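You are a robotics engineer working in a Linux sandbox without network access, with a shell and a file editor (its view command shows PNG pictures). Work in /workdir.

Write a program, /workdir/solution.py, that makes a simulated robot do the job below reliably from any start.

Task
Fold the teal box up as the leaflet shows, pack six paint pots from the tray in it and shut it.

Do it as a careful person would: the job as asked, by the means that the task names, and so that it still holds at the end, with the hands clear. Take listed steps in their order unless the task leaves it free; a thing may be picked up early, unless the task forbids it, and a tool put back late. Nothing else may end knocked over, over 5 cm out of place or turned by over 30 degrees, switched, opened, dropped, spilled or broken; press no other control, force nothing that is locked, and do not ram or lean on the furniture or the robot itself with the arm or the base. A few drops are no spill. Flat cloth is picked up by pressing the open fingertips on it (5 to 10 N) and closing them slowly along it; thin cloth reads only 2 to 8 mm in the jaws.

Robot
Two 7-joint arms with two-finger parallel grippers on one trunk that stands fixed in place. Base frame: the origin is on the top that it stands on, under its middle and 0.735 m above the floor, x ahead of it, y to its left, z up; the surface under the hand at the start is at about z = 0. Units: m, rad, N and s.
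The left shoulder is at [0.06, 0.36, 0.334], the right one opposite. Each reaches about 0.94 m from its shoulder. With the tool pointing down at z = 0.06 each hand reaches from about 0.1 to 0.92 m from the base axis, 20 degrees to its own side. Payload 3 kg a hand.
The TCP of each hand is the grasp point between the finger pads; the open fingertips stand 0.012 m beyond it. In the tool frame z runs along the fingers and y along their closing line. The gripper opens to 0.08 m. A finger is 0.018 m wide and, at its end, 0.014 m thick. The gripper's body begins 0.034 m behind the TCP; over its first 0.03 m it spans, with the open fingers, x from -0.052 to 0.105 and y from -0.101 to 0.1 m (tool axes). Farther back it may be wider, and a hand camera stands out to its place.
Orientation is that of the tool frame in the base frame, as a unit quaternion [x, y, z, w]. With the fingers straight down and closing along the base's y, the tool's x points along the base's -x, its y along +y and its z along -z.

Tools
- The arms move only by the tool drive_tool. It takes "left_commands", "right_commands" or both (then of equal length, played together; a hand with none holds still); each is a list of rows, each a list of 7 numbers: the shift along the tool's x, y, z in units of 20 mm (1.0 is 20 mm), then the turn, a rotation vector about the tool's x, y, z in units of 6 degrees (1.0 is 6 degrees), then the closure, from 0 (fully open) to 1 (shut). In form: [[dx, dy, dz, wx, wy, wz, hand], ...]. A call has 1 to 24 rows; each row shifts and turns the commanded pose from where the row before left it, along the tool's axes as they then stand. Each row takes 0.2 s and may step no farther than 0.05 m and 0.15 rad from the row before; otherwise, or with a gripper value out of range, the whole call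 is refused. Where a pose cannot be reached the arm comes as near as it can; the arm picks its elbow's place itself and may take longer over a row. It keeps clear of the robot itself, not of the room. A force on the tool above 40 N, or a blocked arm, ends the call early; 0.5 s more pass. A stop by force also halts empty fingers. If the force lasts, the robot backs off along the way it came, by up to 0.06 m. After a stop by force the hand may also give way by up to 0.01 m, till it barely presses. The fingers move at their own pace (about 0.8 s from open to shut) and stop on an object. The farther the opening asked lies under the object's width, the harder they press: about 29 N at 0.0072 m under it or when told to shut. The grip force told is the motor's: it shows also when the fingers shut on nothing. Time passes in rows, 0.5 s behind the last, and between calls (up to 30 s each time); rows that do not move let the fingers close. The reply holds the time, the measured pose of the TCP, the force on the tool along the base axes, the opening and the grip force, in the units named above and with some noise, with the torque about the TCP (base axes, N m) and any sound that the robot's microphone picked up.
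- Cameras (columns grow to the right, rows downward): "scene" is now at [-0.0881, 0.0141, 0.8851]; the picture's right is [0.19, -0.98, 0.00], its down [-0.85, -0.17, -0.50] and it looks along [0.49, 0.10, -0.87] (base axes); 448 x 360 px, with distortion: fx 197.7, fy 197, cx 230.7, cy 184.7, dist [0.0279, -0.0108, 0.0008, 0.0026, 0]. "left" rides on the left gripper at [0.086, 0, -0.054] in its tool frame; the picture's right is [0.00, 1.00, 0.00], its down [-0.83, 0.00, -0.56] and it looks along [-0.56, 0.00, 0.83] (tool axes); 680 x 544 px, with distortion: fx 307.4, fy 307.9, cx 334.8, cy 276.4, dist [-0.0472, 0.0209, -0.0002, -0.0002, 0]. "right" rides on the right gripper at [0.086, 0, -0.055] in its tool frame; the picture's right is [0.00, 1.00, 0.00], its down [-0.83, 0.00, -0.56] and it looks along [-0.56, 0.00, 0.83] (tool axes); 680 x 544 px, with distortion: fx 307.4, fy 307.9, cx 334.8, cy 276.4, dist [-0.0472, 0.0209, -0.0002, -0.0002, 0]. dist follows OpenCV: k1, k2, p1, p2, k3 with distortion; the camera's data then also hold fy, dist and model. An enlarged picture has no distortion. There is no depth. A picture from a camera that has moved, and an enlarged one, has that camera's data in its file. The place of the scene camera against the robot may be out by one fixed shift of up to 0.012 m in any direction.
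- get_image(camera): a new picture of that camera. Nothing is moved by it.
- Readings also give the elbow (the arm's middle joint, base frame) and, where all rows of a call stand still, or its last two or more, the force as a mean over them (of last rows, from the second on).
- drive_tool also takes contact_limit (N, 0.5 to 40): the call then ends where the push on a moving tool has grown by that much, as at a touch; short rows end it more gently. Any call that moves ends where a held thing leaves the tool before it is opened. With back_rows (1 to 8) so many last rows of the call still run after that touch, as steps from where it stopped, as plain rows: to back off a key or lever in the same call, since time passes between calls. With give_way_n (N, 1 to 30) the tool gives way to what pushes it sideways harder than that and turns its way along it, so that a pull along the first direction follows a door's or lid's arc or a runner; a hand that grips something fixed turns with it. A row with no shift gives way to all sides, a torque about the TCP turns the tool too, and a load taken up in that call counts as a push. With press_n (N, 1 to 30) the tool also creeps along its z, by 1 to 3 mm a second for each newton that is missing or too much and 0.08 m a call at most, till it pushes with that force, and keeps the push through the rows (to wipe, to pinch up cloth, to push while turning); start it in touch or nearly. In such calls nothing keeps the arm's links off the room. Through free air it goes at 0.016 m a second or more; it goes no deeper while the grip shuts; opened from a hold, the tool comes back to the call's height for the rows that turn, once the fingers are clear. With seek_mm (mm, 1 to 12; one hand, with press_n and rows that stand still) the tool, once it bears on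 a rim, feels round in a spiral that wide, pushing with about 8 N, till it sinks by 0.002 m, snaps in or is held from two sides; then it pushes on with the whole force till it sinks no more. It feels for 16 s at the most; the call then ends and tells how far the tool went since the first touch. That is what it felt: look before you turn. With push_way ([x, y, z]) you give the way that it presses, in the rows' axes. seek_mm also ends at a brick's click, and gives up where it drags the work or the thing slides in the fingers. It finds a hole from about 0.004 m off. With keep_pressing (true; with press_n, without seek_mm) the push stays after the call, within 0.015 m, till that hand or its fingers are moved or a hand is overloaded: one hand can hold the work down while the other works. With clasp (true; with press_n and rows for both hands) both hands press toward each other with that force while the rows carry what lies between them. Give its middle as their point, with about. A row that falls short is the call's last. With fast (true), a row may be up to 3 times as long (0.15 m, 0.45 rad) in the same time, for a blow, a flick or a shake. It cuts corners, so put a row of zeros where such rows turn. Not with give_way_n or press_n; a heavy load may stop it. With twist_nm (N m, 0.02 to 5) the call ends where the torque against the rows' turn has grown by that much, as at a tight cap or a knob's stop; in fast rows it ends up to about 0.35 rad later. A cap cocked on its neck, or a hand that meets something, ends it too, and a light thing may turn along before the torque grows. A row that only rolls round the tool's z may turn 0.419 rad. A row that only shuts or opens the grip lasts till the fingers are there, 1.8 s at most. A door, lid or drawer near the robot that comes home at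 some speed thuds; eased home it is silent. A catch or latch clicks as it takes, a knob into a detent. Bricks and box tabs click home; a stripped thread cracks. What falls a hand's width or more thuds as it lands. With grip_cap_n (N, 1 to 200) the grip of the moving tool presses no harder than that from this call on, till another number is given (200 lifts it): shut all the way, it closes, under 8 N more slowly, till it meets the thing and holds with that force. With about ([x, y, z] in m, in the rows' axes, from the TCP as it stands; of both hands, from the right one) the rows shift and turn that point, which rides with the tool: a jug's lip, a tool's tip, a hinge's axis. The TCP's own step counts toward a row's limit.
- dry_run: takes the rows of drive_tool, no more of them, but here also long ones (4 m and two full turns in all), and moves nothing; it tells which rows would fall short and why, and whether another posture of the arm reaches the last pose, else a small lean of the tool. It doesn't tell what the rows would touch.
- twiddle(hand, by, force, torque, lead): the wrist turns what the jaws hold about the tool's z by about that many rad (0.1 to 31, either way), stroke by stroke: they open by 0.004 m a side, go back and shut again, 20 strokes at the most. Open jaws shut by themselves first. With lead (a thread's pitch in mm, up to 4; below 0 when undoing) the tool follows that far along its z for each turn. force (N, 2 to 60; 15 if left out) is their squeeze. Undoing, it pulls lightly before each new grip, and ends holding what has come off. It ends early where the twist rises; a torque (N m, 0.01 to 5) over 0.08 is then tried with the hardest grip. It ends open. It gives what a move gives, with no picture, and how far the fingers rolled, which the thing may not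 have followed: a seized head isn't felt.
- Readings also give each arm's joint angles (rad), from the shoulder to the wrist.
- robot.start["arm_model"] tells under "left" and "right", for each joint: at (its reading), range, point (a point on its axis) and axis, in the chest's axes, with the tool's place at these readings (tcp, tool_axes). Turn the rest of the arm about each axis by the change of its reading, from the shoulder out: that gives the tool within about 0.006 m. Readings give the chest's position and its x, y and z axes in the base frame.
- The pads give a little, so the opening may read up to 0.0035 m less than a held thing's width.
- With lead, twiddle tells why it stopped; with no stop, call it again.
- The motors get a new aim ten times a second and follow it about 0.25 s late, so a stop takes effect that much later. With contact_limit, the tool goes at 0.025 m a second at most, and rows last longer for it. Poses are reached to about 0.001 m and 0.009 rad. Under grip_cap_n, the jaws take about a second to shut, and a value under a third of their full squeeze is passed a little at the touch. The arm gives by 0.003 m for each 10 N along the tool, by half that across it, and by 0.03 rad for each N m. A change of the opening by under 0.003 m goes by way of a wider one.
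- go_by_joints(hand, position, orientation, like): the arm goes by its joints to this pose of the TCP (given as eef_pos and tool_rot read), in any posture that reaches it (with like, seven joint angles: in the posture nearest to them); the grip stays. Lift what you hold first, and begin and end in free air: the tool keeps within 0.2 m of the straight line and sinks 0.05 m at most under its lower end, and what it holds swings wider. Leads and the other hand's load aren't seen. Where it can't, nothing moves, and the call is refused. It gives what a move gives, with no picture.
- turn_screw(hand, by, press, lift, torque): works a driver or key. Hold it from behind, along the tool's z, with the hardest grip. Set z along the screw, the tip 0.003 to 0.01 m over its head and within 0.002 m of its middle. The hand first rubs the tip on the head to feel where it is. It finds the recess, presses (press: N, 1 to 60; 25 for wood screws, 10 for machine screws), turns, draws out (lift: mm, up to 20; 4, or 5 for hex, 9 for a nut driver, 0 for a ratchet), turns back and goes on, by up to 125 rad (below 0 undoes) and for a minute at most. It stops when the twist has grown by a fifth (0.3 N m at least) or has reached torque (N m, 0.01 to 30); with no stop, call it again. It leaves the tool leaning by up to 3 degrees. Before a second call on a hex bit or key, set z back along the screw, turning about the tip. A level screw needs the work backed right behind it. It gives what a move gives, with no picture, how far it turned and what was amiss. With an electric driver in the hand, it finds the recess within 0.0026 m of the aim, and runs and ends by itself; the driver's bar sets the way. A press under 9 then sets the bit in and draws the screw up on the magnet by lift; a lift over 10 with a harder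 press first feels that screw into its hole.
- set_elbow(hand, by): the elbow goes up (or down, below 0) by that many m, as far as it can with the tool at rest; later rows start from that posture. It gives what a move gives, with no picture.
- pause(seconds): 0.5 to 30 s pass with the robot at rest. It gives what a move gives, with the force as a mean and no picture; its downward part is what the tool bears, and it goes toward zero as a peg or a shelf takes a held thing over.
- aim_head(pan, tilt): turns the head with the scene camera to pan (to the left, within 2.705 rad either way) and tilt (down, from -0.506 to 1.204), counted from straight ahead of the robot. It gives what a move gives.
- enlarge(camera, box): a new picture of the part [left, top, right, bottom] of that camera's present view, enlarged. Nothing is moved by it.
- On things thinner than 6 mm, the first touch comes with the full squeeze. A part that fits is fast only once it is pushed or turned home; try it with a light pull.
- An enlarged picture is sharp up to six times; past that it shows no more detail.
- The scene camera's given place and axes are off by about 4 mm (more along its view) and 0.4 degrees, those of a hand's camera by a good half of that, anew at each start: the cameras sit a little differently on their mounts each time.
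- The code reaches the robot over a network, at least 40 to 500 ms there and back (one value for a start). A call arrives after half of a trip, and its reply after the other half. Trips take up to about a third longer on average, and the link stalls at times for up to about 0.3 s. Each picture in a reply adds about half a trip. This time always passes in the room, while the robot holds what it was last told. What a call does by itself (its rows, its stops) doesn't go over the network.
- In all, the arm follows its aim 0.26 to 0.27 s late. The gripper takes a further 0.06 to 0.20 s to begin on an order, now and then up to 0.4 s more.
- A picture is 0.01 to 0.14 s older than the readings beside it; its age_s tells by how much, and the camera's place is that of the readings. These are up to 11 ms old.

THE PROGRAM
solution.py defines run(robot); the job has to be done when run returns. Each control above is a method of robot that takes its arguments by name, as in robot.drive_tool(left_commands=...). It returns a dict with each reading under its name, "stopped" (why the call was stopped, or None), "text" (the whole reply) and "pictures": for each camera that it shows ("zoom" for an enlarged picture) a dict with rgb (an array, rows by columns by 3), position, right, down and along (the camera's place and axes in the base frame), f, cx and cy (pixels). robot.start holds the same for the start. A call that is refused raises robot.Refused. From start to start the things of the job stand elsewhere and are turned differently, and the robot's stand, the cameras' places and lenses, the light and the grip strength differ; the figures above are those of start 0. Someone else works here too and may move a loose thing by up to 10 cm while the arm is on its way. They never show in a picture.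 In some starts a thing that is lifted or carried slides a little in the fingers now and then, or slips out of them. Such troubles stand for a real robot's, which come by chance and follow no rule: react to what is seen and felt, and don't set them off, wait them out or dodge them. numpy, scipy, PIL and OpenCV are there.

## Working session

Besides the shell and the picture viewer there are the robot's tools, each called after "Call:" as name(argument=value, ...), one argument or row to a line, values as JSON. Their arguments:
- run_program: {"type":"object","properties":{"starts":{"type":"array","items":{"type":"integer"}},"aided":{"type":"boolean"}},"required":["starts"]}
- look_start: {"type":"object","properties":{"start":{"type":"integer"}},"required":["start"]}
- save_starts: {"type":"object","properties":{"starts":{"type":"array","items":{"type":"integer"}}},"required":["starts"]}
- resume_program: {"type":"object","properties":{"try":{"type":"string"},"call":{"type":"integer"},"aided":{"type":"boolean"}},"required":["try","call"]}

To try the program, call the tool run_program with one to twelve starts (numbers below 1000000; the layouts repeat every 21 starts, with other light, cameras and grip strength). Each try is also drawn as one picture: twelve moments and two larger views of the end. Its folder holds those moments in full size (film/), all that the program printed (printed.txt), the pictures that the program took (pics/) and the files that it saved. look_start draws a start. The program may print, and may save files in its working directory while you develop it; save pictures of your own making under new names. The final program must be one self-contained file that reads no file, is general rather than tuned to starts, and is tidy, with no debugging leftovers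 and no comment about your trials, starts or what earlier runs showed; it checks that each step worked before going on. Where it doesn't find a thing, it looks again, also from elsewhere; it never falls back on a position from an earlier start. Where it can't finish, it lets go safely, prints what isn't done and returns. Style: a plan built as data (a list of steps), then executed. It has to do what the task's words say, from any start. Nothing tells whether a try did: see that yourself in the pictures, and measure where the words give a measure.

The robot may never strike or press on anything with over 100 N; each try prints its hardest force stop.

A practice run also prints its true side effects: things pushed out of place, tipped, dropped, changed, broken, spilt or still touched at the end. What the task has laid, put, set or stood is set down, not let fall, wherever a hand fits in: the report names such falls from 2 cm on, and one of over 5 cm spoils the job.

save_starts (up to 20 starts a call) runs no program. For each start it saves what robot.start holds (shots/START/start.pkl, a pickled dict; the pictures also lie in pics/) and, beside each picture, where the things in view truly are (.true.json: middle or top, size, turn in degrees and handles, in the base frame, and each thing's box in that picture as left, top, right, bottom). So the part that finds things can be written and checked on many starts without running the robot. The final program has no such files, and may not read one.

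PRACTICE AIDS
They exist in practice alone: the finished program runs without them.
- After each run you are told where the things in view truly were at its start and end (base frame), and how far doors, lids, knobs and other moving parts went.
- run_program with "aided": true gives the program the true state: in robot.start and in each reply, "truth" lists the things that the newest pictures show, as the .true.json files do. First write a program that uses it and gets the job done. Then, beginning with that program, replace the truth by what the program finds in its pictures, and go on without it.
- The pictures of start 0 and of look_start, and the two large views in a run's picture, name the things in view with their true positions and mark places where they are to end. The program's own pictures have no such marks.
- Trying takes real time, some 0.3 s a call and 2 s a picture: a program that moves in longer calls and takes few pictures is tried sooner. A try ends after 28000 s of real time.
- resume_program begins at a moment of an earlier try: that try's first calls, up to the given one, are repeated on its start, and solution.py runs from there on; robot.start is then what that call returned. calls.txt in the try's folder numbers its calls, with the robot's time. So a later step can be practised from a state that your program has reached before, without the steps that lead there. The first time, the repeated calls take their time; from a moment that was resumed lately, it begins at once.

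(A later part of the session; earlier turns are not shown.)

View /workdir/runs/062_start11/film.png

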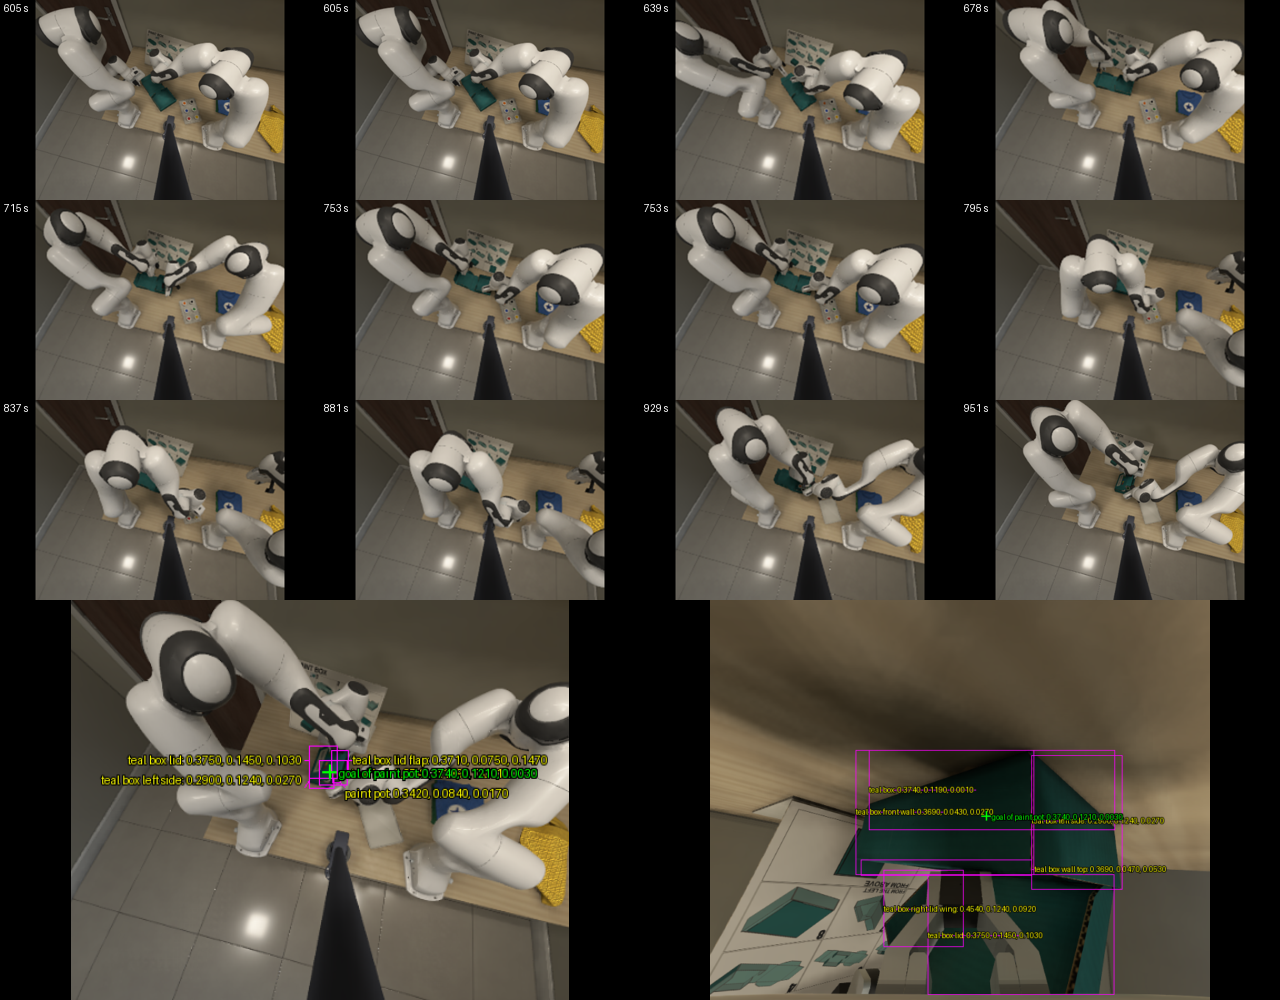

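```bash
cd /workdir && ls src dev && wc -l src/* && cat src/10_util.py src/20_arm.py src/30_box.py
```

```text
dev:
base.py
e1.py
e10.py
e2.py
e3.py
e4.py
e5.py
e6.py
e7.py
e8.py
e9.py
env.py
go.sh
harness.py
kin.py
lg.sh
lib1.py
mk.py
mock.py
mont.py
old_ear.txt
t1.py
t10.py
t11.py
t12.py
t13.py
t14.py
t15.py
t16.py
t2.py
t3.py
t4.py
t5.py
t6.py
t7.py
t8.py
t9.py
truthroom.py
vt.py
x.py
x_shut.py

src:
10_util.py
20_arm.py
30_box.py
50_rig.py
60_planner.py
70_moves.py
80_job.py
90_plan.py
   64 src/10_util.py
  146 src/20_arm.py
  186 src/30_box.py
  103 src/50_rig.py
  197 src/60_planner.py
  325 src/70_moves.py
  295 src/80_job.py
   30 src/90_plan.py
 1346 total
"""Fold the teal mailer box, pack the six paint pots in it and shut it.

One hand holds the card down while the other folds it. The job is the list PLAN at the end of this file.
Each step offers many ways of doing it, a planner picks one that both arms can reach, and the result is
checked before the next step begins. Lengths in the box's or the tool's own frame are mm, all others m.
"""
import itertools
from collections import namedtuple

import cv2
import numpy as np
from scipy import ndimage, optimize, sparse, spatial
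from scipy.sparse import csgraph
from scipy.spatial.transform import Rotation

MM = 0.001
X, Y, UP = np.eye(3)
HANDS = ("left", "right")
OTHER = {"left": "right", "right": "left"}


class Failed(Exception):
    """A step did not have the result it should have."""


def unit(v):
    v = np.asarray(v, float)
    return v / np.linalg.norm(v, axis=-1, keepdims=True)


def length(v):
    return np.sqrt(np.einsum("...i,...i", v, v))


def turn(axis, degrees):
    """Rotation matrix about a unit axis; a stack of them for an array of angles."""
    K = np.array([[0, -axis[2], axis[1]], [axis[2], 0, -axis[0]], [-axis[1], axis[0], 0]])
    angle = np.radians(np.asarray(degrees, float))[..., None, None]
    return np.eye(3) + np.sin(angle) * K + (1 - np.cos(angle)) * (K @ K)


def heading(degrees):
    return turn(UP, degrees) @ X


def bearing(v):
    return np.degrees(np.arctan2(v[1], v[0]))


def wrap(degrees):
    return (degrees + 180) % 360 - 180


def pointing_down(closing, lean=(0, 0, 0)):
    """Tool axes with the closing line on the given bearing and the wrist leaning by a vector of degrees."""
    y = heading(closing)
    tilt = Rotation.from_rotvec(np.cross(UP, lean), degrees=True).as_matrix()
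    return tilt @ np.column_stack([np.cross(y, -UP), y, -UP])


def block_distance(points, low, high):
    """Signed distance from points to an axis-parallel block."""
    out = np.maximum(low - points, points - high)
    return length(np.maximum(out, 0)) + np.minimum(np.maximum(np.maximum(out[..., 0], out[..., 1]), out[..., 2]), 0)


# ---------------------------------------------------------------- shape and kinematics of the arms

TIP, FINGER_WIDTH, FINGER_THICKNESS, WIDE_OPEN = 12.3, 18, 14, 80
HAND_BLOCKS = np.array([                    # opposite corners in the tool frame
    [(-19, -101, -50), (19, 101, -34)], [(-28, -102, -100), (28, 102, -50)], [(-52, -18, -80), (-26, 18, -43)],
    [(73, -22, -84), (111, 22, -46)], [(0, -15, -110), (100, 15, -76)], [(-42, -42, -300), (42, 42, -100)]], float)
HAND_BALLS = np.array(                      # centre and radius in the tool frame
    [[0, y, -67, 33] for y in (-74, -37, 0, 37, 74)]
    + [[-33, 0, -62, 25], [92, 0, -65, 27], [58, 0, -90, 20], [0, -60, -128, 30], [0, 70, -105, 20],
       [0, 0, -125, 46], [0, 0, -165, 47], [0, 0, -207, 49], [0, 0, -250, 49]]) * MM


def finger_blocks(gap):
    pad = gap / 2
    one = np.array([[(-9, pad, -5), (9, pad + 14, TIP)], [(-10, pad, -15), (10, pad + 19, -5)],
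                    [(-10, pad, -34), (10, pad + 25, -15)]])
    return np.sort(np.concatenate([one, one * (1, -1, 1)]), axis=1)


def corners(blocks):
    return np.array([c for low, high in blocks for c in itertools.product(*zip(low, high))])


def fingertip(R, way, gap=0, side=None):
    """The point of the fingertips (or of one side's) that lies farthest along a direction, from the TCP."""
    points = np.array([(sx * x, sy * (gap / 2 + y), z) for x, z in ((6.5, TIP), (9, TIP - 2.5)) for sx in (-1, 1)
                       for y in (0, FINGER_THICKNESS) for sy in ((side,) if side else (-1, 1))]) @ R.T
    reach = points @ way
    return points[reach > reach.max() - 0.1].mean(0)


def angle_about(axis, u, v):
    return np.arctan2(np.cross(u, v) @ axis, np.sum(u * v, -1) - (u @ axis) * (v @ axis))


def angles_about(outer, inner, u, v, sign):
    """Angles about two axes at right angles that take u to v."""
    along_outer, along_inner = v @ outer, u @ inner
    rest = np.sum(v * v, -1) - along_outer ** 2 - along_inner ** 2
    across = sign * np.sqrt(np.where(rest < 0, np.nan, rest))
    between = sum(a[..., None] * b for a, b in
                  ((along_outer, outer), (along_inner, inner), (across, np.cross(outer, inner))))
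    return angle_about(outer, between, v), angle_about(inner, u, between)


def apply(R, v):
    return (R @ v[..., None])[..., 0]


def inverse(R):
    return np.swapaxes(R, -1, -2)


class Arm:
    """Kinematics of one arm for whole batches of joint angles, and its shape as a set of balls."""

    def __init__(self, model, chest):
        self.at = np.array(model["at"])
        self.low, self.high = np.array(model["range"]).T
        self.points = np.array(model["point"]) + chest
        self.axes = unit(model["axis"])
        self.tcp = np.array(model["tcp"]) + chest
        self.tool = np.array(model["tool_axes"]).T
        shoulder, _, upper, elbow, wrist = self.points[:5]
        up = unit(upper - shoulder)
        fore = self.axes[4] * np.sign(self.axes[4] @ (wrist - elbow))
        knuckle = self.tcp - 0.207 * self.tool[:, 2]
        balls = [(0, shoulder + s * self.axes[1], 0.066) for s in (-0.065, 0, 0.065)]
        balls += [(0, shoulder + s * self.axes[1] - 0.07 * UP, 0.064) for s in (-0.04, 0.04)]
        balls += [(1, shoulder + s * self.axes[1] + 0.07 * up, 0.064) for s in (-0.04, 0.04)]
        balls += [(2, shoulder + s * up, 0.062) for s in (0.13, 0.19, 0.25)]
        balls += [(3, elbow + s * self.axes[3], 0.062) for s in (-0.055, 0, 0.055)]
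        balls += [(4, wrist - s * fore, 0.06) for s in (0.32, 0.27, 0.22)]
        balls += [(4, wrist - s * fore + o * self.axes[5], r) for s, o, r in
                  ((0.17, 0.04, 0.045), (0.125, 0.075, 0.035), (0.075, 0.085, 0.037), (0, 0.075, 0.055), (0, 0, 0.055))]
        balls += [(5, (wrist + knuckle) / 2, 0.05)]
        balls += [(6, self.tcp + self.tool @ b[:3], b[3]) for b in HAND_BALLS]
        self.link, self.centre, self.radius = (np.array(column) for column in zip(*balls))

    def joint(self, i, radians):
        return turn(self.axes[i], np.degrees(radians))

    def links(self, q):
        """Rotation and shift of each link against the reference posture."""
        R, t = np.broadcast_to(np.eye(3), (len(q), 3, 3)), np.zeros((len(q), 3))
        links = []
        for i, point in enumerate(self.points):
            fixed = R @ point + t
            R = R @ self.joint(i, q[:, i] - self.at[i])
            t = fixed - R @ point
            links.append((R, t))
        return links

    def tool_pose(self, q):
        R, t = self.links(q)[6]
        return R @ self.tcp + t, R @ self.tool

    def balls(self, q):
        return np.concatenate([inverse(R @ self.centre[self.link == i].T) + t[:, None]
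                               for i, (R, t) in enumerate(self.links(q))], axis=1)

    def slack(self, q):
        return np.minimum(q - self.low, self.high - q).min(-1)

    def postures(self, p, R, rolls=40):
        """Joint angles that reach each tool pose, over the last joint's whole range, and their poses' numbers."""
        shoulder, elbow, wrist, knuckle = self.points[[0, 3, 4, 6]]
        pose, q7, flip, side = (g.ravel() for g in np.meshgrid(
            np.arange(len(p)), np.linspace(self.low[6] + 0.1, self.high[6] - 0.1, rolls) - self.at[6],
            (-1, 1), (-1, 1), indexing="ij"))
        R7 = (R @ self.tool.T)[pose]
        R6 = R7 @ self.joint(6, -q7)
        reach = p[pose] + R7 @ (knuckle - self.tcp) + R6 @ (wrist - knuckle) - shoulder
        a, b = wrist - elbow, shoulder - elbow
        cosine = (a @ a + b @ b - np.sum(reach * reach, 1)) / (2 * length(a) * length(b))
        q4 = angle_about(self.axes[3], a, b) - np.arccos(np.where(abs(cosine) > 1, np.nan, cosine))
        R4 = self.joint(3, q4)
        q5, q6 = angles_about(*self.axes[4:6], apply(inverse(R6), -reach), inverse(R4) @ b - a, flip)
        R3 = R6 @ inverse(R4 @ self.joint(4, q5) @ self.joint(5, q6))
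        q1, q2 = angles_about(*self.axes[:2], np.broadcast_to(self.axes[2], reach.shape), R3 @ self.axes[2], side)
        q3 = angle_about(self.axes[2], self.axes[1], inverse(self.joint(0, q1) @ self.joint(1, q2)) @ R3 @ self.axes[1])
        middle = (self.low + self.high) / 2
        q = (np.column_stack([q1, q2, q3, q4, q5, q6, q7]) + self.at - middle + np.pi) % (2 * np.pi) - np.pi + middle
        good = self.slack(q) > 0
        return q[good], pose[good]

    def follow(self, q, p, R):
        """Where the joints end when the tool goes straight to a pose with the least joint motion; nan if it cannot."""
        q, busy = q.copy(), np.flatnonzero(np.isfinite(q[:, 0]))
        for _ in range(16):
            links = self.links(q[busy])
            tcp, tool = links[6][0] @ self.tcp + links[6][1], links[6][0] @ self.tool
            miss = np.hstack([p[busy] - tcp, np.cross(tool, R[busy], axis=1).sum(2) / 2])
            size = np.maximum(length(miss[:, :3]) / 0.05, length(miss[:, 3:]) / 0.25)
            axes = np.stack([turned @ axis for (turned, _), axis in zip(links, self.axes)], 1)
            levers = np.stack([tcp - turned @ point - t for (turned, t), point in zip(links, self.points)], 1)
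            JT = np.concatenate([np.cross(axes, levers), axes], axis=2)
            wanted = (miss / np.maximum(size, 1)[:, None])[..., None]
            q[busy] += (JT @ np.linalg.solve(inverse(JT) @ JT + 1e-4 * np.eye(6), wanted))[..., 0]
            busy = busy[size > 0.1]
            if not len(busy):
                break
        q[busy] = np.nan
        return q


# ---------------------------------------------------------------- the box and the things around it
# Box frame: origin under the middle of the base, x to the right side, y toward the lid.

CARD = 3.2
INSIDE = np.array([82.4, 68.4])             # half the room between the folded walls
RIM_Y, RIM_HEIGHT = -73.3, 54.5             # top of the folded front wall
POTS, POT_RADIUS, POT_HEIGHT, TRAY_FLOOR = 6, 19, 27, 4
TRAY_SIZE = np.array([0.22, 0.15, 0.012])
LEAFLET_SIZE, LEAFLET_SLANT = np.array([0.42, 0.193, 0.265]), 0.14
PLACE_SCALE = np.array([1, 1, 0.003])       # makes a turn of the box comparable with a shift

Panel = namedtuple("Panel", "parent hinge out reach outline")


def cut_blank():
    """The panels as they lie flat: the middle of each hinge, the way out to the free edge and the outline."""
    panels = {}

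    def add(name, parent, hinge, out, outline):
        outline = np.array([(*corner, CARD / 2) for corner in outline])
        hinge, out = np.array([*hinge, CARD / 2]), np.array([*out, 0.0])
        panels[name] = Panel(parent, hinge, out, ((outline - hinge) @ out).max(), outline)

    def across(name, parent, out, half):
        add(name, parent, (0, half[0][1]), (0, out), half + [(-x, y) for x, y in half[::-1]])

    across("base", None, 1, [(84, -76.5), (84, 76.5)])
    across("front wall", "base", -1, [(84, -76.5), (84, -127.5)])
    across("wall top", "front wall", -1, [(84, -127.5), (82, -134)])
    across("inner wall", "wall top", -1, [(80, -134), (77.5, -182)])
    across("back wall", "base", 1, [(83.5, 76.5), (83.5, 127.5)])
    across("lid", "back wall", 1, [(79.5, 127.5), (79.5, 270.5)])
    across("lid flap", "lid", 1, [(73, 270.5), (62, 312.5)])
    wing = [(79.5, 133), (88, 135), (97, 142), (107, 156), (114, 167), (121.5, 182), (121.5, 247), (79.5, 263)]
    ear = [(87, 73.2), (87, 131), (123, 131), (132.5, 112), (132.5, 73.2)]
    for side, sx in (("left", -1), ("right", 1)):
        add(f"{side} side", "base", (84 * sx, 0), (sx, 0),
            [(sx * x, y) for x, y in ((84, -73.2), (134.5, -73.2), (134.5, 73.2), (84, 73.2))])
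        add(f"{side} lid wing", "lid", (79.5 * sx, 214.5), (sx, 0), [(sx * x, y) for x, y in wing])
        for end, sy in (("front", -1), ("back", 1)):
            add(f"{side} {end} ear", f"{side} side", (84 * sx, 73.2 * sy), (0, sy), [(sx * x, sy * y) for x, y in ear])
    return panels


PANELS = cut_blank()


def along_outline(outline, spacing):
    return np.concatenate([np.linspace(a, b, int(np.ceil(length(b - a) / spacing)), endpoint=False)
                           for a, b in zip(outline, np.roll(outline, -1, 0))])


def cover(outline):
    middle = outline.mean(0)
    return np.concatenate([along_outline(middle + (outline - middle) * scale, spacing)
                           for scale, spacing in ((1, 8), (0.6, 15), (0.25, 20))])


PANEL_POINTS = {name: cover(panel.outline) for name, panel in PANELS.items()}

# A tool pose to pass. If it names the states that the box may then be in, the planner checks it.
Way = namedtuple("Way", "p R gap speed folds", defaults=(0, 0.12, None))


class Box:
    """Where the box lies and how far each crease is folded, in degrees."""

    def __init__(self, x, y, yaw, folds=None):
        self.place = np.array([x, y, yaw], float)
        self.origin, self.axes = np.array([x, y, 0.0]), turn(UP, yaw)
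        self.folds = dict(folds or {})

    def moved(self, place):
        return Box(*place, self.folds)

    def folded(self, folds):
        return Box(*self.place, {**self.folds, **folds})

    def world(self, points):
        return self.origin + np.asarray(points) * MM @ self.axes.T

    def local(self, points):
        return (points - self.origin) @ self.axes / MM

    def placed(self, ways):
        return [way._replace(p=self.world(way.p), R=self.axes @ way.R) for way in ways]

    def frames(self):
        frames = {}
        for name, panel in PANELS.items():
            R, t = frames.get(panel.parent, (np.eye(3), np.zeros(3)))
            turned = R @ turn((panel.out[1], -panel.out[0], 0), self.folds.get(name, 0))
            frames[name] = turned, R @ panel.hinge + t - turned @ panel.hinge
        return frames

    def points(self):
        frames = self.frames()
        return self.world(np.concatenate([p @ frames[name][0].T + frames[name][1] for name, p in PANEL_POINTS.items()]))

    def gone(self, other):
        """How far the farthest corner of the blank has to go to lie as the other does."""
        ends = [(x, y, 0) for x in (-84, 84) for y in (-182, 312)]
        return length(self.world(ends) - other.world(ends)).max()

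    def holds(self, pot):
        return (abs(self.local(pot)[:2]) < INSIDE).all()

    def raised_points(self):
        points = self.points()
        return points[points[:, 2] > 2 * CARD * MM]


def post_distance(points, x, y, radius, top):
    return np.maximum(np.hypot(points[..., 0] - x, points[..., 1] - y) - radius, points[..., 2] - top)


def in_frame(points, place):
    return (points - (place[0], place[1], 0)) @ turn(UP, place[2])


class Room:
    """All that is to be kept clear of besides the box. Places are (x, y, yaw)."""

    def __init__(self, shoulders):
        self.shoulders = shoulders
        self.leaflet = None             # middle of its lower edge, its x along that edge and its y to its back
        self.tray = None
        self.pots = []                  # middles of their lids

    def robot_distance(self, points):
        parts = [post_distance(points, -0.015, 0, 0.03, 2), post_distance(points, 0, 0, 0.052, 0.08),
                 block_distance(points, (-0.09, -0.032, 0.06), (0.075, 0.032, 0.105))]
        for x, y, z in self.shoulders:
            parts += [post_distance(points, x, y, 0.072, z - 0.1),
                      block_distance(points, (x - 0.155, y - 0.095, -1), (x - 0.02, y + 0.095, 0.09))]
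        return np.min(parts, axis=0)

    def leaflet_distance(self, points):
        p = in_frame(points, self.leaflet)
        width, depth, height = LEAFLET_SIZE
        return np.maximum(block_distance(p, (-width / 2, 0, -1), (width / 2, depth, height)),
                          p @ unit((0, -height, LEAFLET_SLANT)))

    def tray_distance(self, points):
        return block_distance(in_frame(points, self.tray), -TRAY_SIZE * (0.5, 0.5, 100), TRAY_SIZE * (0.5, 0.5, 1))

    def bounds_distance(self, points):
        """The arms keep off the far wall, under its shelf and over whatever lies beyond the right arm."""
        return np.min([0.74 - points[..., 0], block_distance(points, (0.46, -2, 0.69), (2, 2, 2)),
                       block_distance(points, (0.14, -2, -1), (2, -0.33, 0.05))], axis=0)

    def distance(self, points):
        return np.min([self.robot_distance(points), self.leaflet_distance(points), self.bounds_distance(points)], axis=0)

    def card_distance(self, points):
        return np.minimum(self.distance(points), self.tray_distance(points))

    def settle(self, box):
        """The nearest place at which the box has room around it."""
        def faults(change):
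            crowding = np.maximum(0.035 - self.card_distance(box.moved(box.place + change / PLACE_SCALE).points()[::3]), 0)
            return np.append(change, 2 * length(crowding))

        return box.place + optimize.least_squares(faults, np.zeros(3), x_scale=0.01, max_nfev=25).x / PLACE_SCALE

    def slide(self, box, goal, count=12):
        """Places by which the box gets to a goal on the table, on a short way that keeps off the things around."""
        points = box.local(box.points())[::3] * MM

        def places(inner):
            return np.vstack([box.place, inner.reshape(-1, 3) / PLACE_SCALE, goal])

        def faults(inner):
            all_places = places(inner)
            cloud = points @ inverse(turn(UP, all_places[:, 2])) + (all_places * (1, 1, 0))[:, None]
            crowding = length(np.maximum(0.014 - self.card_distance(cloud), 0))
            return np.append(np.diff(all_places * PLACE_SCALE, axis=0), 2 * crowding)

        straight = np.linspace(box.place, goal, count + 1)[1:-1] * PLACE_SCALE
        return places(optimize.least_squares(faults, straight.ravel(), x_scale=0.01, max_nfev=25).x)

    def pot_points(self, spare=None):
        rim = heading(np.arange(0, 360, 24)) * (POT_RADIUS - CARD / 2) * MM - CARD / 2 * MM * UP
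        return np.concatenate([np.zeros((0, 3))] + [pot + rim for pot in self.pots if pot is not spare])
```

```bash
cd /workdir && cat src/50_rig.py src/60_planner.py
```

```text
# ---------------------------------------------------------------- driving the robot

class Rig:
    """Turns tool poses into the robot's rows, and keeps track of what each hand was last told."""

    def __init__(self, robot):
        self.robot, self.now, self.heard = robot, robot.start, ""
        self.aim = {hand: self.pose(hand) for hand in HANDS}
        self.gap = {hand: min(self.opening(hand), WIDE_OPEN) for hand in HANDS}

    def pose(self, hand):
        return np.array(self.now[hand + "_eef_pos"]), Rotation.from_quat(self.now[hand + "_tool_rot"]).as_matrix()

    def joints(self, hand):
        return np.array(self.now[hand + "_joint angles"])

    def force(self, hand):
        return np.array(self.now.get(hand + "_mean force", self.now[hand + "_force"]))

    def opening(self, hand):
        return self.now[hand + "_opening"] / MM

    def take(self, reply, may_stop=False):
        self.now = reply
        self.heard += str(reply.get("heard", ""))
        if reply["stopped"]:
            self.aim = {hand: self.pose(hand) for hand in HANDS}
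            if not may_stop:
                raise Failed(reply["stopped"])

    def row(self, hand, shift=(0, 0, 0), rotation=(0, 0, 0)):
        closure = np.clip(1 - self.gap[hand] / WIDE_OPEN, 0, 1)
        return [float(v) for v in (*np.divide(shift, 0.02), *np.degrees(rotation) / 6, closure)]

    def send(self, hand, rows, **options):
        for i in range(0, len(rows), 24):
            self.take(self.robot.drive_tool(**{hand + "_commands": rows[i:i + 24]}, **options),
                      may_stop="contact_limit" in options)
            if self.now["stopped"]:
                return
        if "press_n" in options:
            self.aim[hand] = self.pose(hand)
        self.check_aim(hand)

    def drive(self, hand, ways, rest=0, **options):
        rows = []
        for way in ways:
            p, R = self.aim[hand]
            self.aim[hand], self.gap[hand] = (way.p, way.R), way.gap
            rotation = Rotation.from_matrix(R.T @ way.R).as_rotvec()
            n = int(np.ceil(max(length(way.p - p) / (0.2 * way.speed), length(rotation) / 0.12, 0.5)))
            rows += [self.row(hand, (way.p - p) / n @ R @ Rotation.from_rotvec(rotation * i / n).as_matrix(), rotation / n)
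                     for i in range(n)]
        self.send(hand, rows + [self.row(hand)] * rest, **options)

    def shift(self, hand, by, speed=0.12, **options):
        p, R = self.aim[hand]
        self.drive(hand, [Way(p + by, R, self.gap[hand], speed, None)], **options)

    def lift(self, hand, height):
        """Go straight up from a pose in which the arm may be bent by its own push."""
        rows = [self.row(hand, 0.02 * UP @ self.aim[hand][1])] * int(np.ceil(height / 0.02))
        self.take(self.robot.drive_tool(**{hand + "_commands": rows}))
        self.aim[hand] = self.pose(hand)

    def grip(self, hand, gap, **options):
        self.gap[hand] = gap
        self.send(hand, [self.row(hand)], **options)

    def downward(self, hand):
        return [float(v) for v in -UP @ self.aim[hand][1]]

    def press(self, hand, newtons):
        self.send(hand, [self.row(hand)] * 3, press_n=newtons, push_way=self.downward(hand), keep_pressing=True)

    def bear(self, hand, gaps, newtons, shift=np.zeros(3), **options):
        """Keep a hard push on while the jaws go through some gaps. A stop by force only ends this one push."""
        rows = []
        for self.gap[hand] in gaps:
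            rows.append(self.row(hand, shift @ self.aim[hand][1] / len(gaps)))
        if newtons:
            options.update(press_n=newtons, keep_pressing=True)
        self.take(self.robot.drive_tool(**{hand + "_commands": rows}, **options), may_stop=True)
        self.aim[hand] = self.pose(hand)

    def swing(self, hand, arm, q):
        """Go to a posture by the joints; False if the robot will not."""
        (p,), (R,) = arm.tool_pose(q[None])
        try:
            self.take(self.robot.go_by_joints(hand=hand, position=p.tolist(), like=q.tolist(),
                                              orientation=Rotation.from_matrix(R).as_quat().tolist()))
        except self.robot.Refused:
            return False
        self.aim[hand] = p, R
        self.check_aim(hand)
        return True

    def check_aim(self, hand):
        if length(self.pose(hand)[0] - self.aim[hand][0]) > 0.014:
            self.aim[hand] = self.pose(hand)
            raise Failed(f"the {hand} hand fell short of its aim")


# ---------------------------------------------------------------- choosing postures and routes

PARKED = {"left": (0.36, 0.50, 0.31), "right": (0.36, -0.48, 0.31)}
WRIST_BERTH, WRIST_FROM_BASE = 0.062, 0.25      # the robot keeps a wrist so far from the other arm and from its own base

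# Lists of ways in the box's frame, from free air to free air, and whether the fingers may touch raised card on them.
Path = namedtuple("Path", "legs cost touches", defaults=(True,))
Option = namedtuple("Option", "cost hand path q")       # q: the joints at each way that names its folds


def penalty(room, least, plenty):
    return np.where(room >= least, (np.maximum(plenty - room, 0) / (plenty - least)) ** 2, np.inf)


def blocks_room(p, R, blocks, points):
    """How far the blocks of a tool keep from points on the middle of a card, for each of several tool poses."""
    if not len(points):
        return np.ones(len(p))
    local = ((points - p[:, None]) @ R / MM).astype(np.float32)
    room = np.min([block_distance(local, low, high).min(1) for low, high in blocks.astype(np.float32)], axis=0)
    return (room - CARD / 2) * MM


def unlike(options, tried):
    return [option for option in options if option.hand != tried.hand or length(option.q[0] - tried.q[0]) > 0.3]


class Planner:
    def __init__(self, arms, room):
        self.arms, self.room = arms, room
        self.radius = arms["left"].radius
        link = arms["left"].link
        self.inner, self.moving, self.outer = link < 3, link > 1, link > 4
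        wrist = length(arms["left"].centre - arms["left"].points[4]) < 0.05
        self.wrist = np.argmax(wrist)
        self.apart = np.add.outer(self.radius, self.radius) + WRIST_BERTH * (np.outer(wrist, link > 3) | np.outer(link > 3, wrist))
        self.parked = {}
        for hand in HANDS:
            q = arms[hand].postures(np.array([PARKED[hand]]), pointing_down(90)[None])[0]
            self.parked[hand] = q[np.argmin(abs(q[:, [0, 2, 4]]).sum(1))]

    def between(self, a, b):
        """Least gap between each set of balls in a and each set in b."""
        gaps = spatial.distance.cdist(a.reshape(-1, 3), b.reshape(-1, 3)).reshape(*a.shape[:2], *b.shape[:2])
        return (gaps - self.apart[:, None]).min((1, 3))

    def berth(self, option, other):
        """How far an arm keeps, all along its path, from the other one in a given posture."""
        return self.between(self.arms[option.hand].balls(option.q), self.arms[OTHER[option.hand]].balls(other[None])).min()

    def arm_room(self, hand, q):
        """How far the arm keeps from the room and from itself."""
        balls = self.arms[hand].balls(q)
        room = (self.room.distance(balls[:, self.moving]) - self.radius[self.moving]).min(1)
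        own = length(balls[:, self.outer, None] - balls[:, None, self.inner]) - self.radius[self.inner]
        wrist = length((balls[:, self.wrist] - self.arms[hand].points[0])[:, :2]) - WRIST_FROM_BASE
        return np.min([room, (own.min(2) - self.radius[self.outer]).min(1), wrist], axis=0)

    def strain(self, hand, q):
        arm = self.arms[hand]
        cost = penalty(arm.slack(q), 0.04, 0.3) + penalty(q[:, 3], 0.75, 1.2) + 0.08 * abs(q[:, 4]) + 0.03 * abs(q[:, 2])
        good = np.isfinite(cost)
        cost[good] += penalty(self.arm_room(hand, q[good]), 0.008, 0.045)
        return cost

    def hand_cost(self, box, ways, pots, touches):
        """What speaks against each of several tool poses, whichever arm takes it. All have the same folds."""
        p, R, gap = (np.array(column) for column in list(zip(*ways))[:3])
        p, R = box.world(p), box.axes @ R
        points = np.concatenate([box.folded(folds).raised_points() for folds in ways[0].folds] + [pots])
        body = p[:, None] + corners(HAND_BLOCKS) * MM @ inverse(R)
        room = np.minimum(body[..., 2] - CARD * MM, self.room.tray_distance(body)).min(1)
        good = room > 0
        room[good] = np.minimum(room[good], blocks_room(p[good], R[good], HAND_BLOCKS, points))
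        for width in np.unique(gap):
            good = (gap == width) & (room > 0)
            blocks = finger_blocks(width)
            tips = p[good, None] + corners(blocks) * MM @ inverse(R[good])
            room[good] = np.min([room[good], self.room.tray_distance(tips).min(1), self.room.distance(tips).min(1) - 0.003,
                                 blocks_room(p[good], R[good], blocks, pots if touches else points)], axis=0)
        return penalty(room, 0.0005, 0.008)

    def options(self, box, paths, hands=HANDS, spare=None):
        """The paths that a hand can follow, each in its best postures, cheapest first."""
        keys = [[way for leg in path.legs for way in leg if way.folds] for path in paths]
        pots, keep = self.room.pot_points(spare), max(2, 300 // len(paths))
        base = np.zeros(len(paths))
        for ways in zip(*keys):
            alive = np.flatnonzero(np.isfinite(base))
            if len(alive):
                base[alive] = np.maximum(base[alive], self.hand_cost(box, [ways[i] for i in alive], pots, paths[0].touches))
        base += [path.cost for path in paths]
        alive = np.flatnonzero(np.isfinite(base))
        P, R = (np.array([[way[k] for way in ways] for ways in keys]) for k in (0, 1))
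        P, R, found = box.world(P), box.axes @ R, []
        for hand in hands:
            q, index = self.arms[hand].postures(P[alive, 0], R[alive, 0])
            index, cost = alive[index], self.strain(hand, q)
            order = np.lexsort((cost, index))
            rank = np.arange(len(order)) - np.searchsorted(index[order], index[order])
            order = order[(rank < keep) & np.isfinite(cost[order])]
            Q, index, cost = [q[order]], index[order], cost[order]
            for t in range(1, P.shape[1]):
                Q.append(self.arms[hand].follow(np.where(np.isfinite(cost)[:, None], Q[-1], np.nan), P[index, t], R[index, t]))
                cost = np.maximum(cost, self.strain(hand, Q[-1]))
            found += [Option(c + base[i], hand, paths[i], q) for c, i, q in zip(cost, index, np.stack(Q, 1)) if c < np.inf]
        return sorted(found, key=lambda option: option.cost)

    def choices(self, box, works, holds=(), spare=None):
        """Ways to do a move, best first: its cost, the holding hand's option if there is one, the working hand's."""
        works = self.options(box, works, spare=spare)
        if holds and works:
            holds = self.options(box, holds, {OTHER[work.hand] for work in works})
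            for least in (0.012, 0.016, 0.022, 0.03):
                cost, hold, work = self.pair(works, holds, least)
                if cost < np.inf:
                    yield cost, hold, work
                    works, holds = unlike(works, work), unlike(holds, hold)
        else:
            works = [work._replace(cost=work.cost + penalty(self.berth(work, self.parked[OTHER[work.hand]]), 0.008, 0.045))
                     for work in works[:500]]
            works = sorted((work for work in works if work.cost < np.inf), key=lambda work: work.cost)
            for _ in range(6):
                if works:
                    yield works[0].cost, works[0]
                    works = unlike(works, works[0])

    def pair(self, works, holds, least):
        """The cheapest working and holding option whose arms keep so far apart."""
        bound, found = np.inf, (None, None)
        for hand in HANDS:
            theirs = [option for option in holds if option.hand != hand][:900]
            if not theirs:
                continue
            balls = self.arms[OTHER[hand]].balls(np.array([option.q[-1] for option in theirs]))
            for work in [option for option in works if option.hand == hand][:120]:
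                cost, crowding = work.cost + np.array([option.cost for option in theirs]), np.zeros(len(theirs))
                for pose in self.arms[hand].balls(work.q)[::-1]:
                    alive = cost + crowding < bound
                    if alive.any():
                        crowding[alive] = np.maximum(crowding[alive], penalty(self.between(pose[None], balls[alive])[0], least, 0.045))
                best = np.argmin(cost + crowding)
                if cost[best] + crowding[best] < bound:
                    bound, found = cost[best] + crowding[best], (theirs[best], work)
        return bound, *found

    def route(self, hand, start, goal, other, points, gap, rng, direct):
        """Postures that lead from start to goal by straight joint moves, or None. other: the other arm's joints."""
        arm, other = self.arms[hand], self.arms[OTHER[hand]].balls(other[None])
        blocks = np.concatenate([HAND_BLOCKS, finger_blocks(gap), [[(-20, -20, 0), (20, 20, 30)]]])

        def rooms(q):
            p, R = arm.tool_pose(q)
            lowest = (p[:, None] + corners(blocks) * MM @ inverse(R))[..., 2].min(1)
            return np.column_stack([self.arm_room(hand, q), self.between(arm.balls(q), other)[:, 0],
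                                    blocks_room(p, R, blocks, points), lowest - 0.03])

        ends = rooms(np.array([start, goal]))
        least = np.minimum(ends.min(0) - 0.003, 0.022)
        if ends[1, 1] < 0.005:
            return None

        def clear(a, b):
            q = np.linspace(a, b, 3 + int(length(b - a) / 0.07))
            p = arm.tool_pose(q)[0]
            return (length(p - np.linspace(p[0], p[-1], len(p))).max() < 0.17 and p[:, 2].min() > p[[0, -1], 2].min() - 0.035
                    and (rooms(q) > least).all())

        if direct and clear(start, goal):
            return [goal]
        p, R = arm.tool_pose(np.array([start, goal]))
        end = rng.integers(2, size=80)
        lifted = arm.follow(np.array([start, goal])[end], p[end] + rng.uniform((-0.1, -0.15, 0), (0.1, 0.15, 0.2), (80, 3)), R[end])
        between = start + rng.uniform(0, 1, (400, 1)) * (goal - start) + rng.normal(0, 0.4, (400, 7))
        nodes = np.vstack([lifted, between])
        nodes = nodes[arm.slack(nodes) > 0.08]
        nodes = nodes[(rooms(nodes) > 0.022).all(1) & (arm.tool_pose(nodes)[1][:, 2, 2] < -0.6)]
        nodes = np.vstack([start, goal, nodes[:150]])
        cost = spatial.distance.cdist(nodes, nodes) + 0.5
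        cost[0, 1], checked = np.inf, set()
        for _ in range(300):
            before = csgraph.dijkstra(cost, indices=0, return_predecessors=True)[1]
            if before[1] < 0:
                break
            chain = [1]
            while chain[0]:
                chain.insert(0, before[chain[0]])
            for edge in zip(chain, chain[1:]):
                if edge not in checked and not clear(*nodes[list(edge)]):
                    cost[edge] = np.inf
                    break
                checked.add(edge)
            else:
                return list(nodes[chain[1:]])
        return None
```

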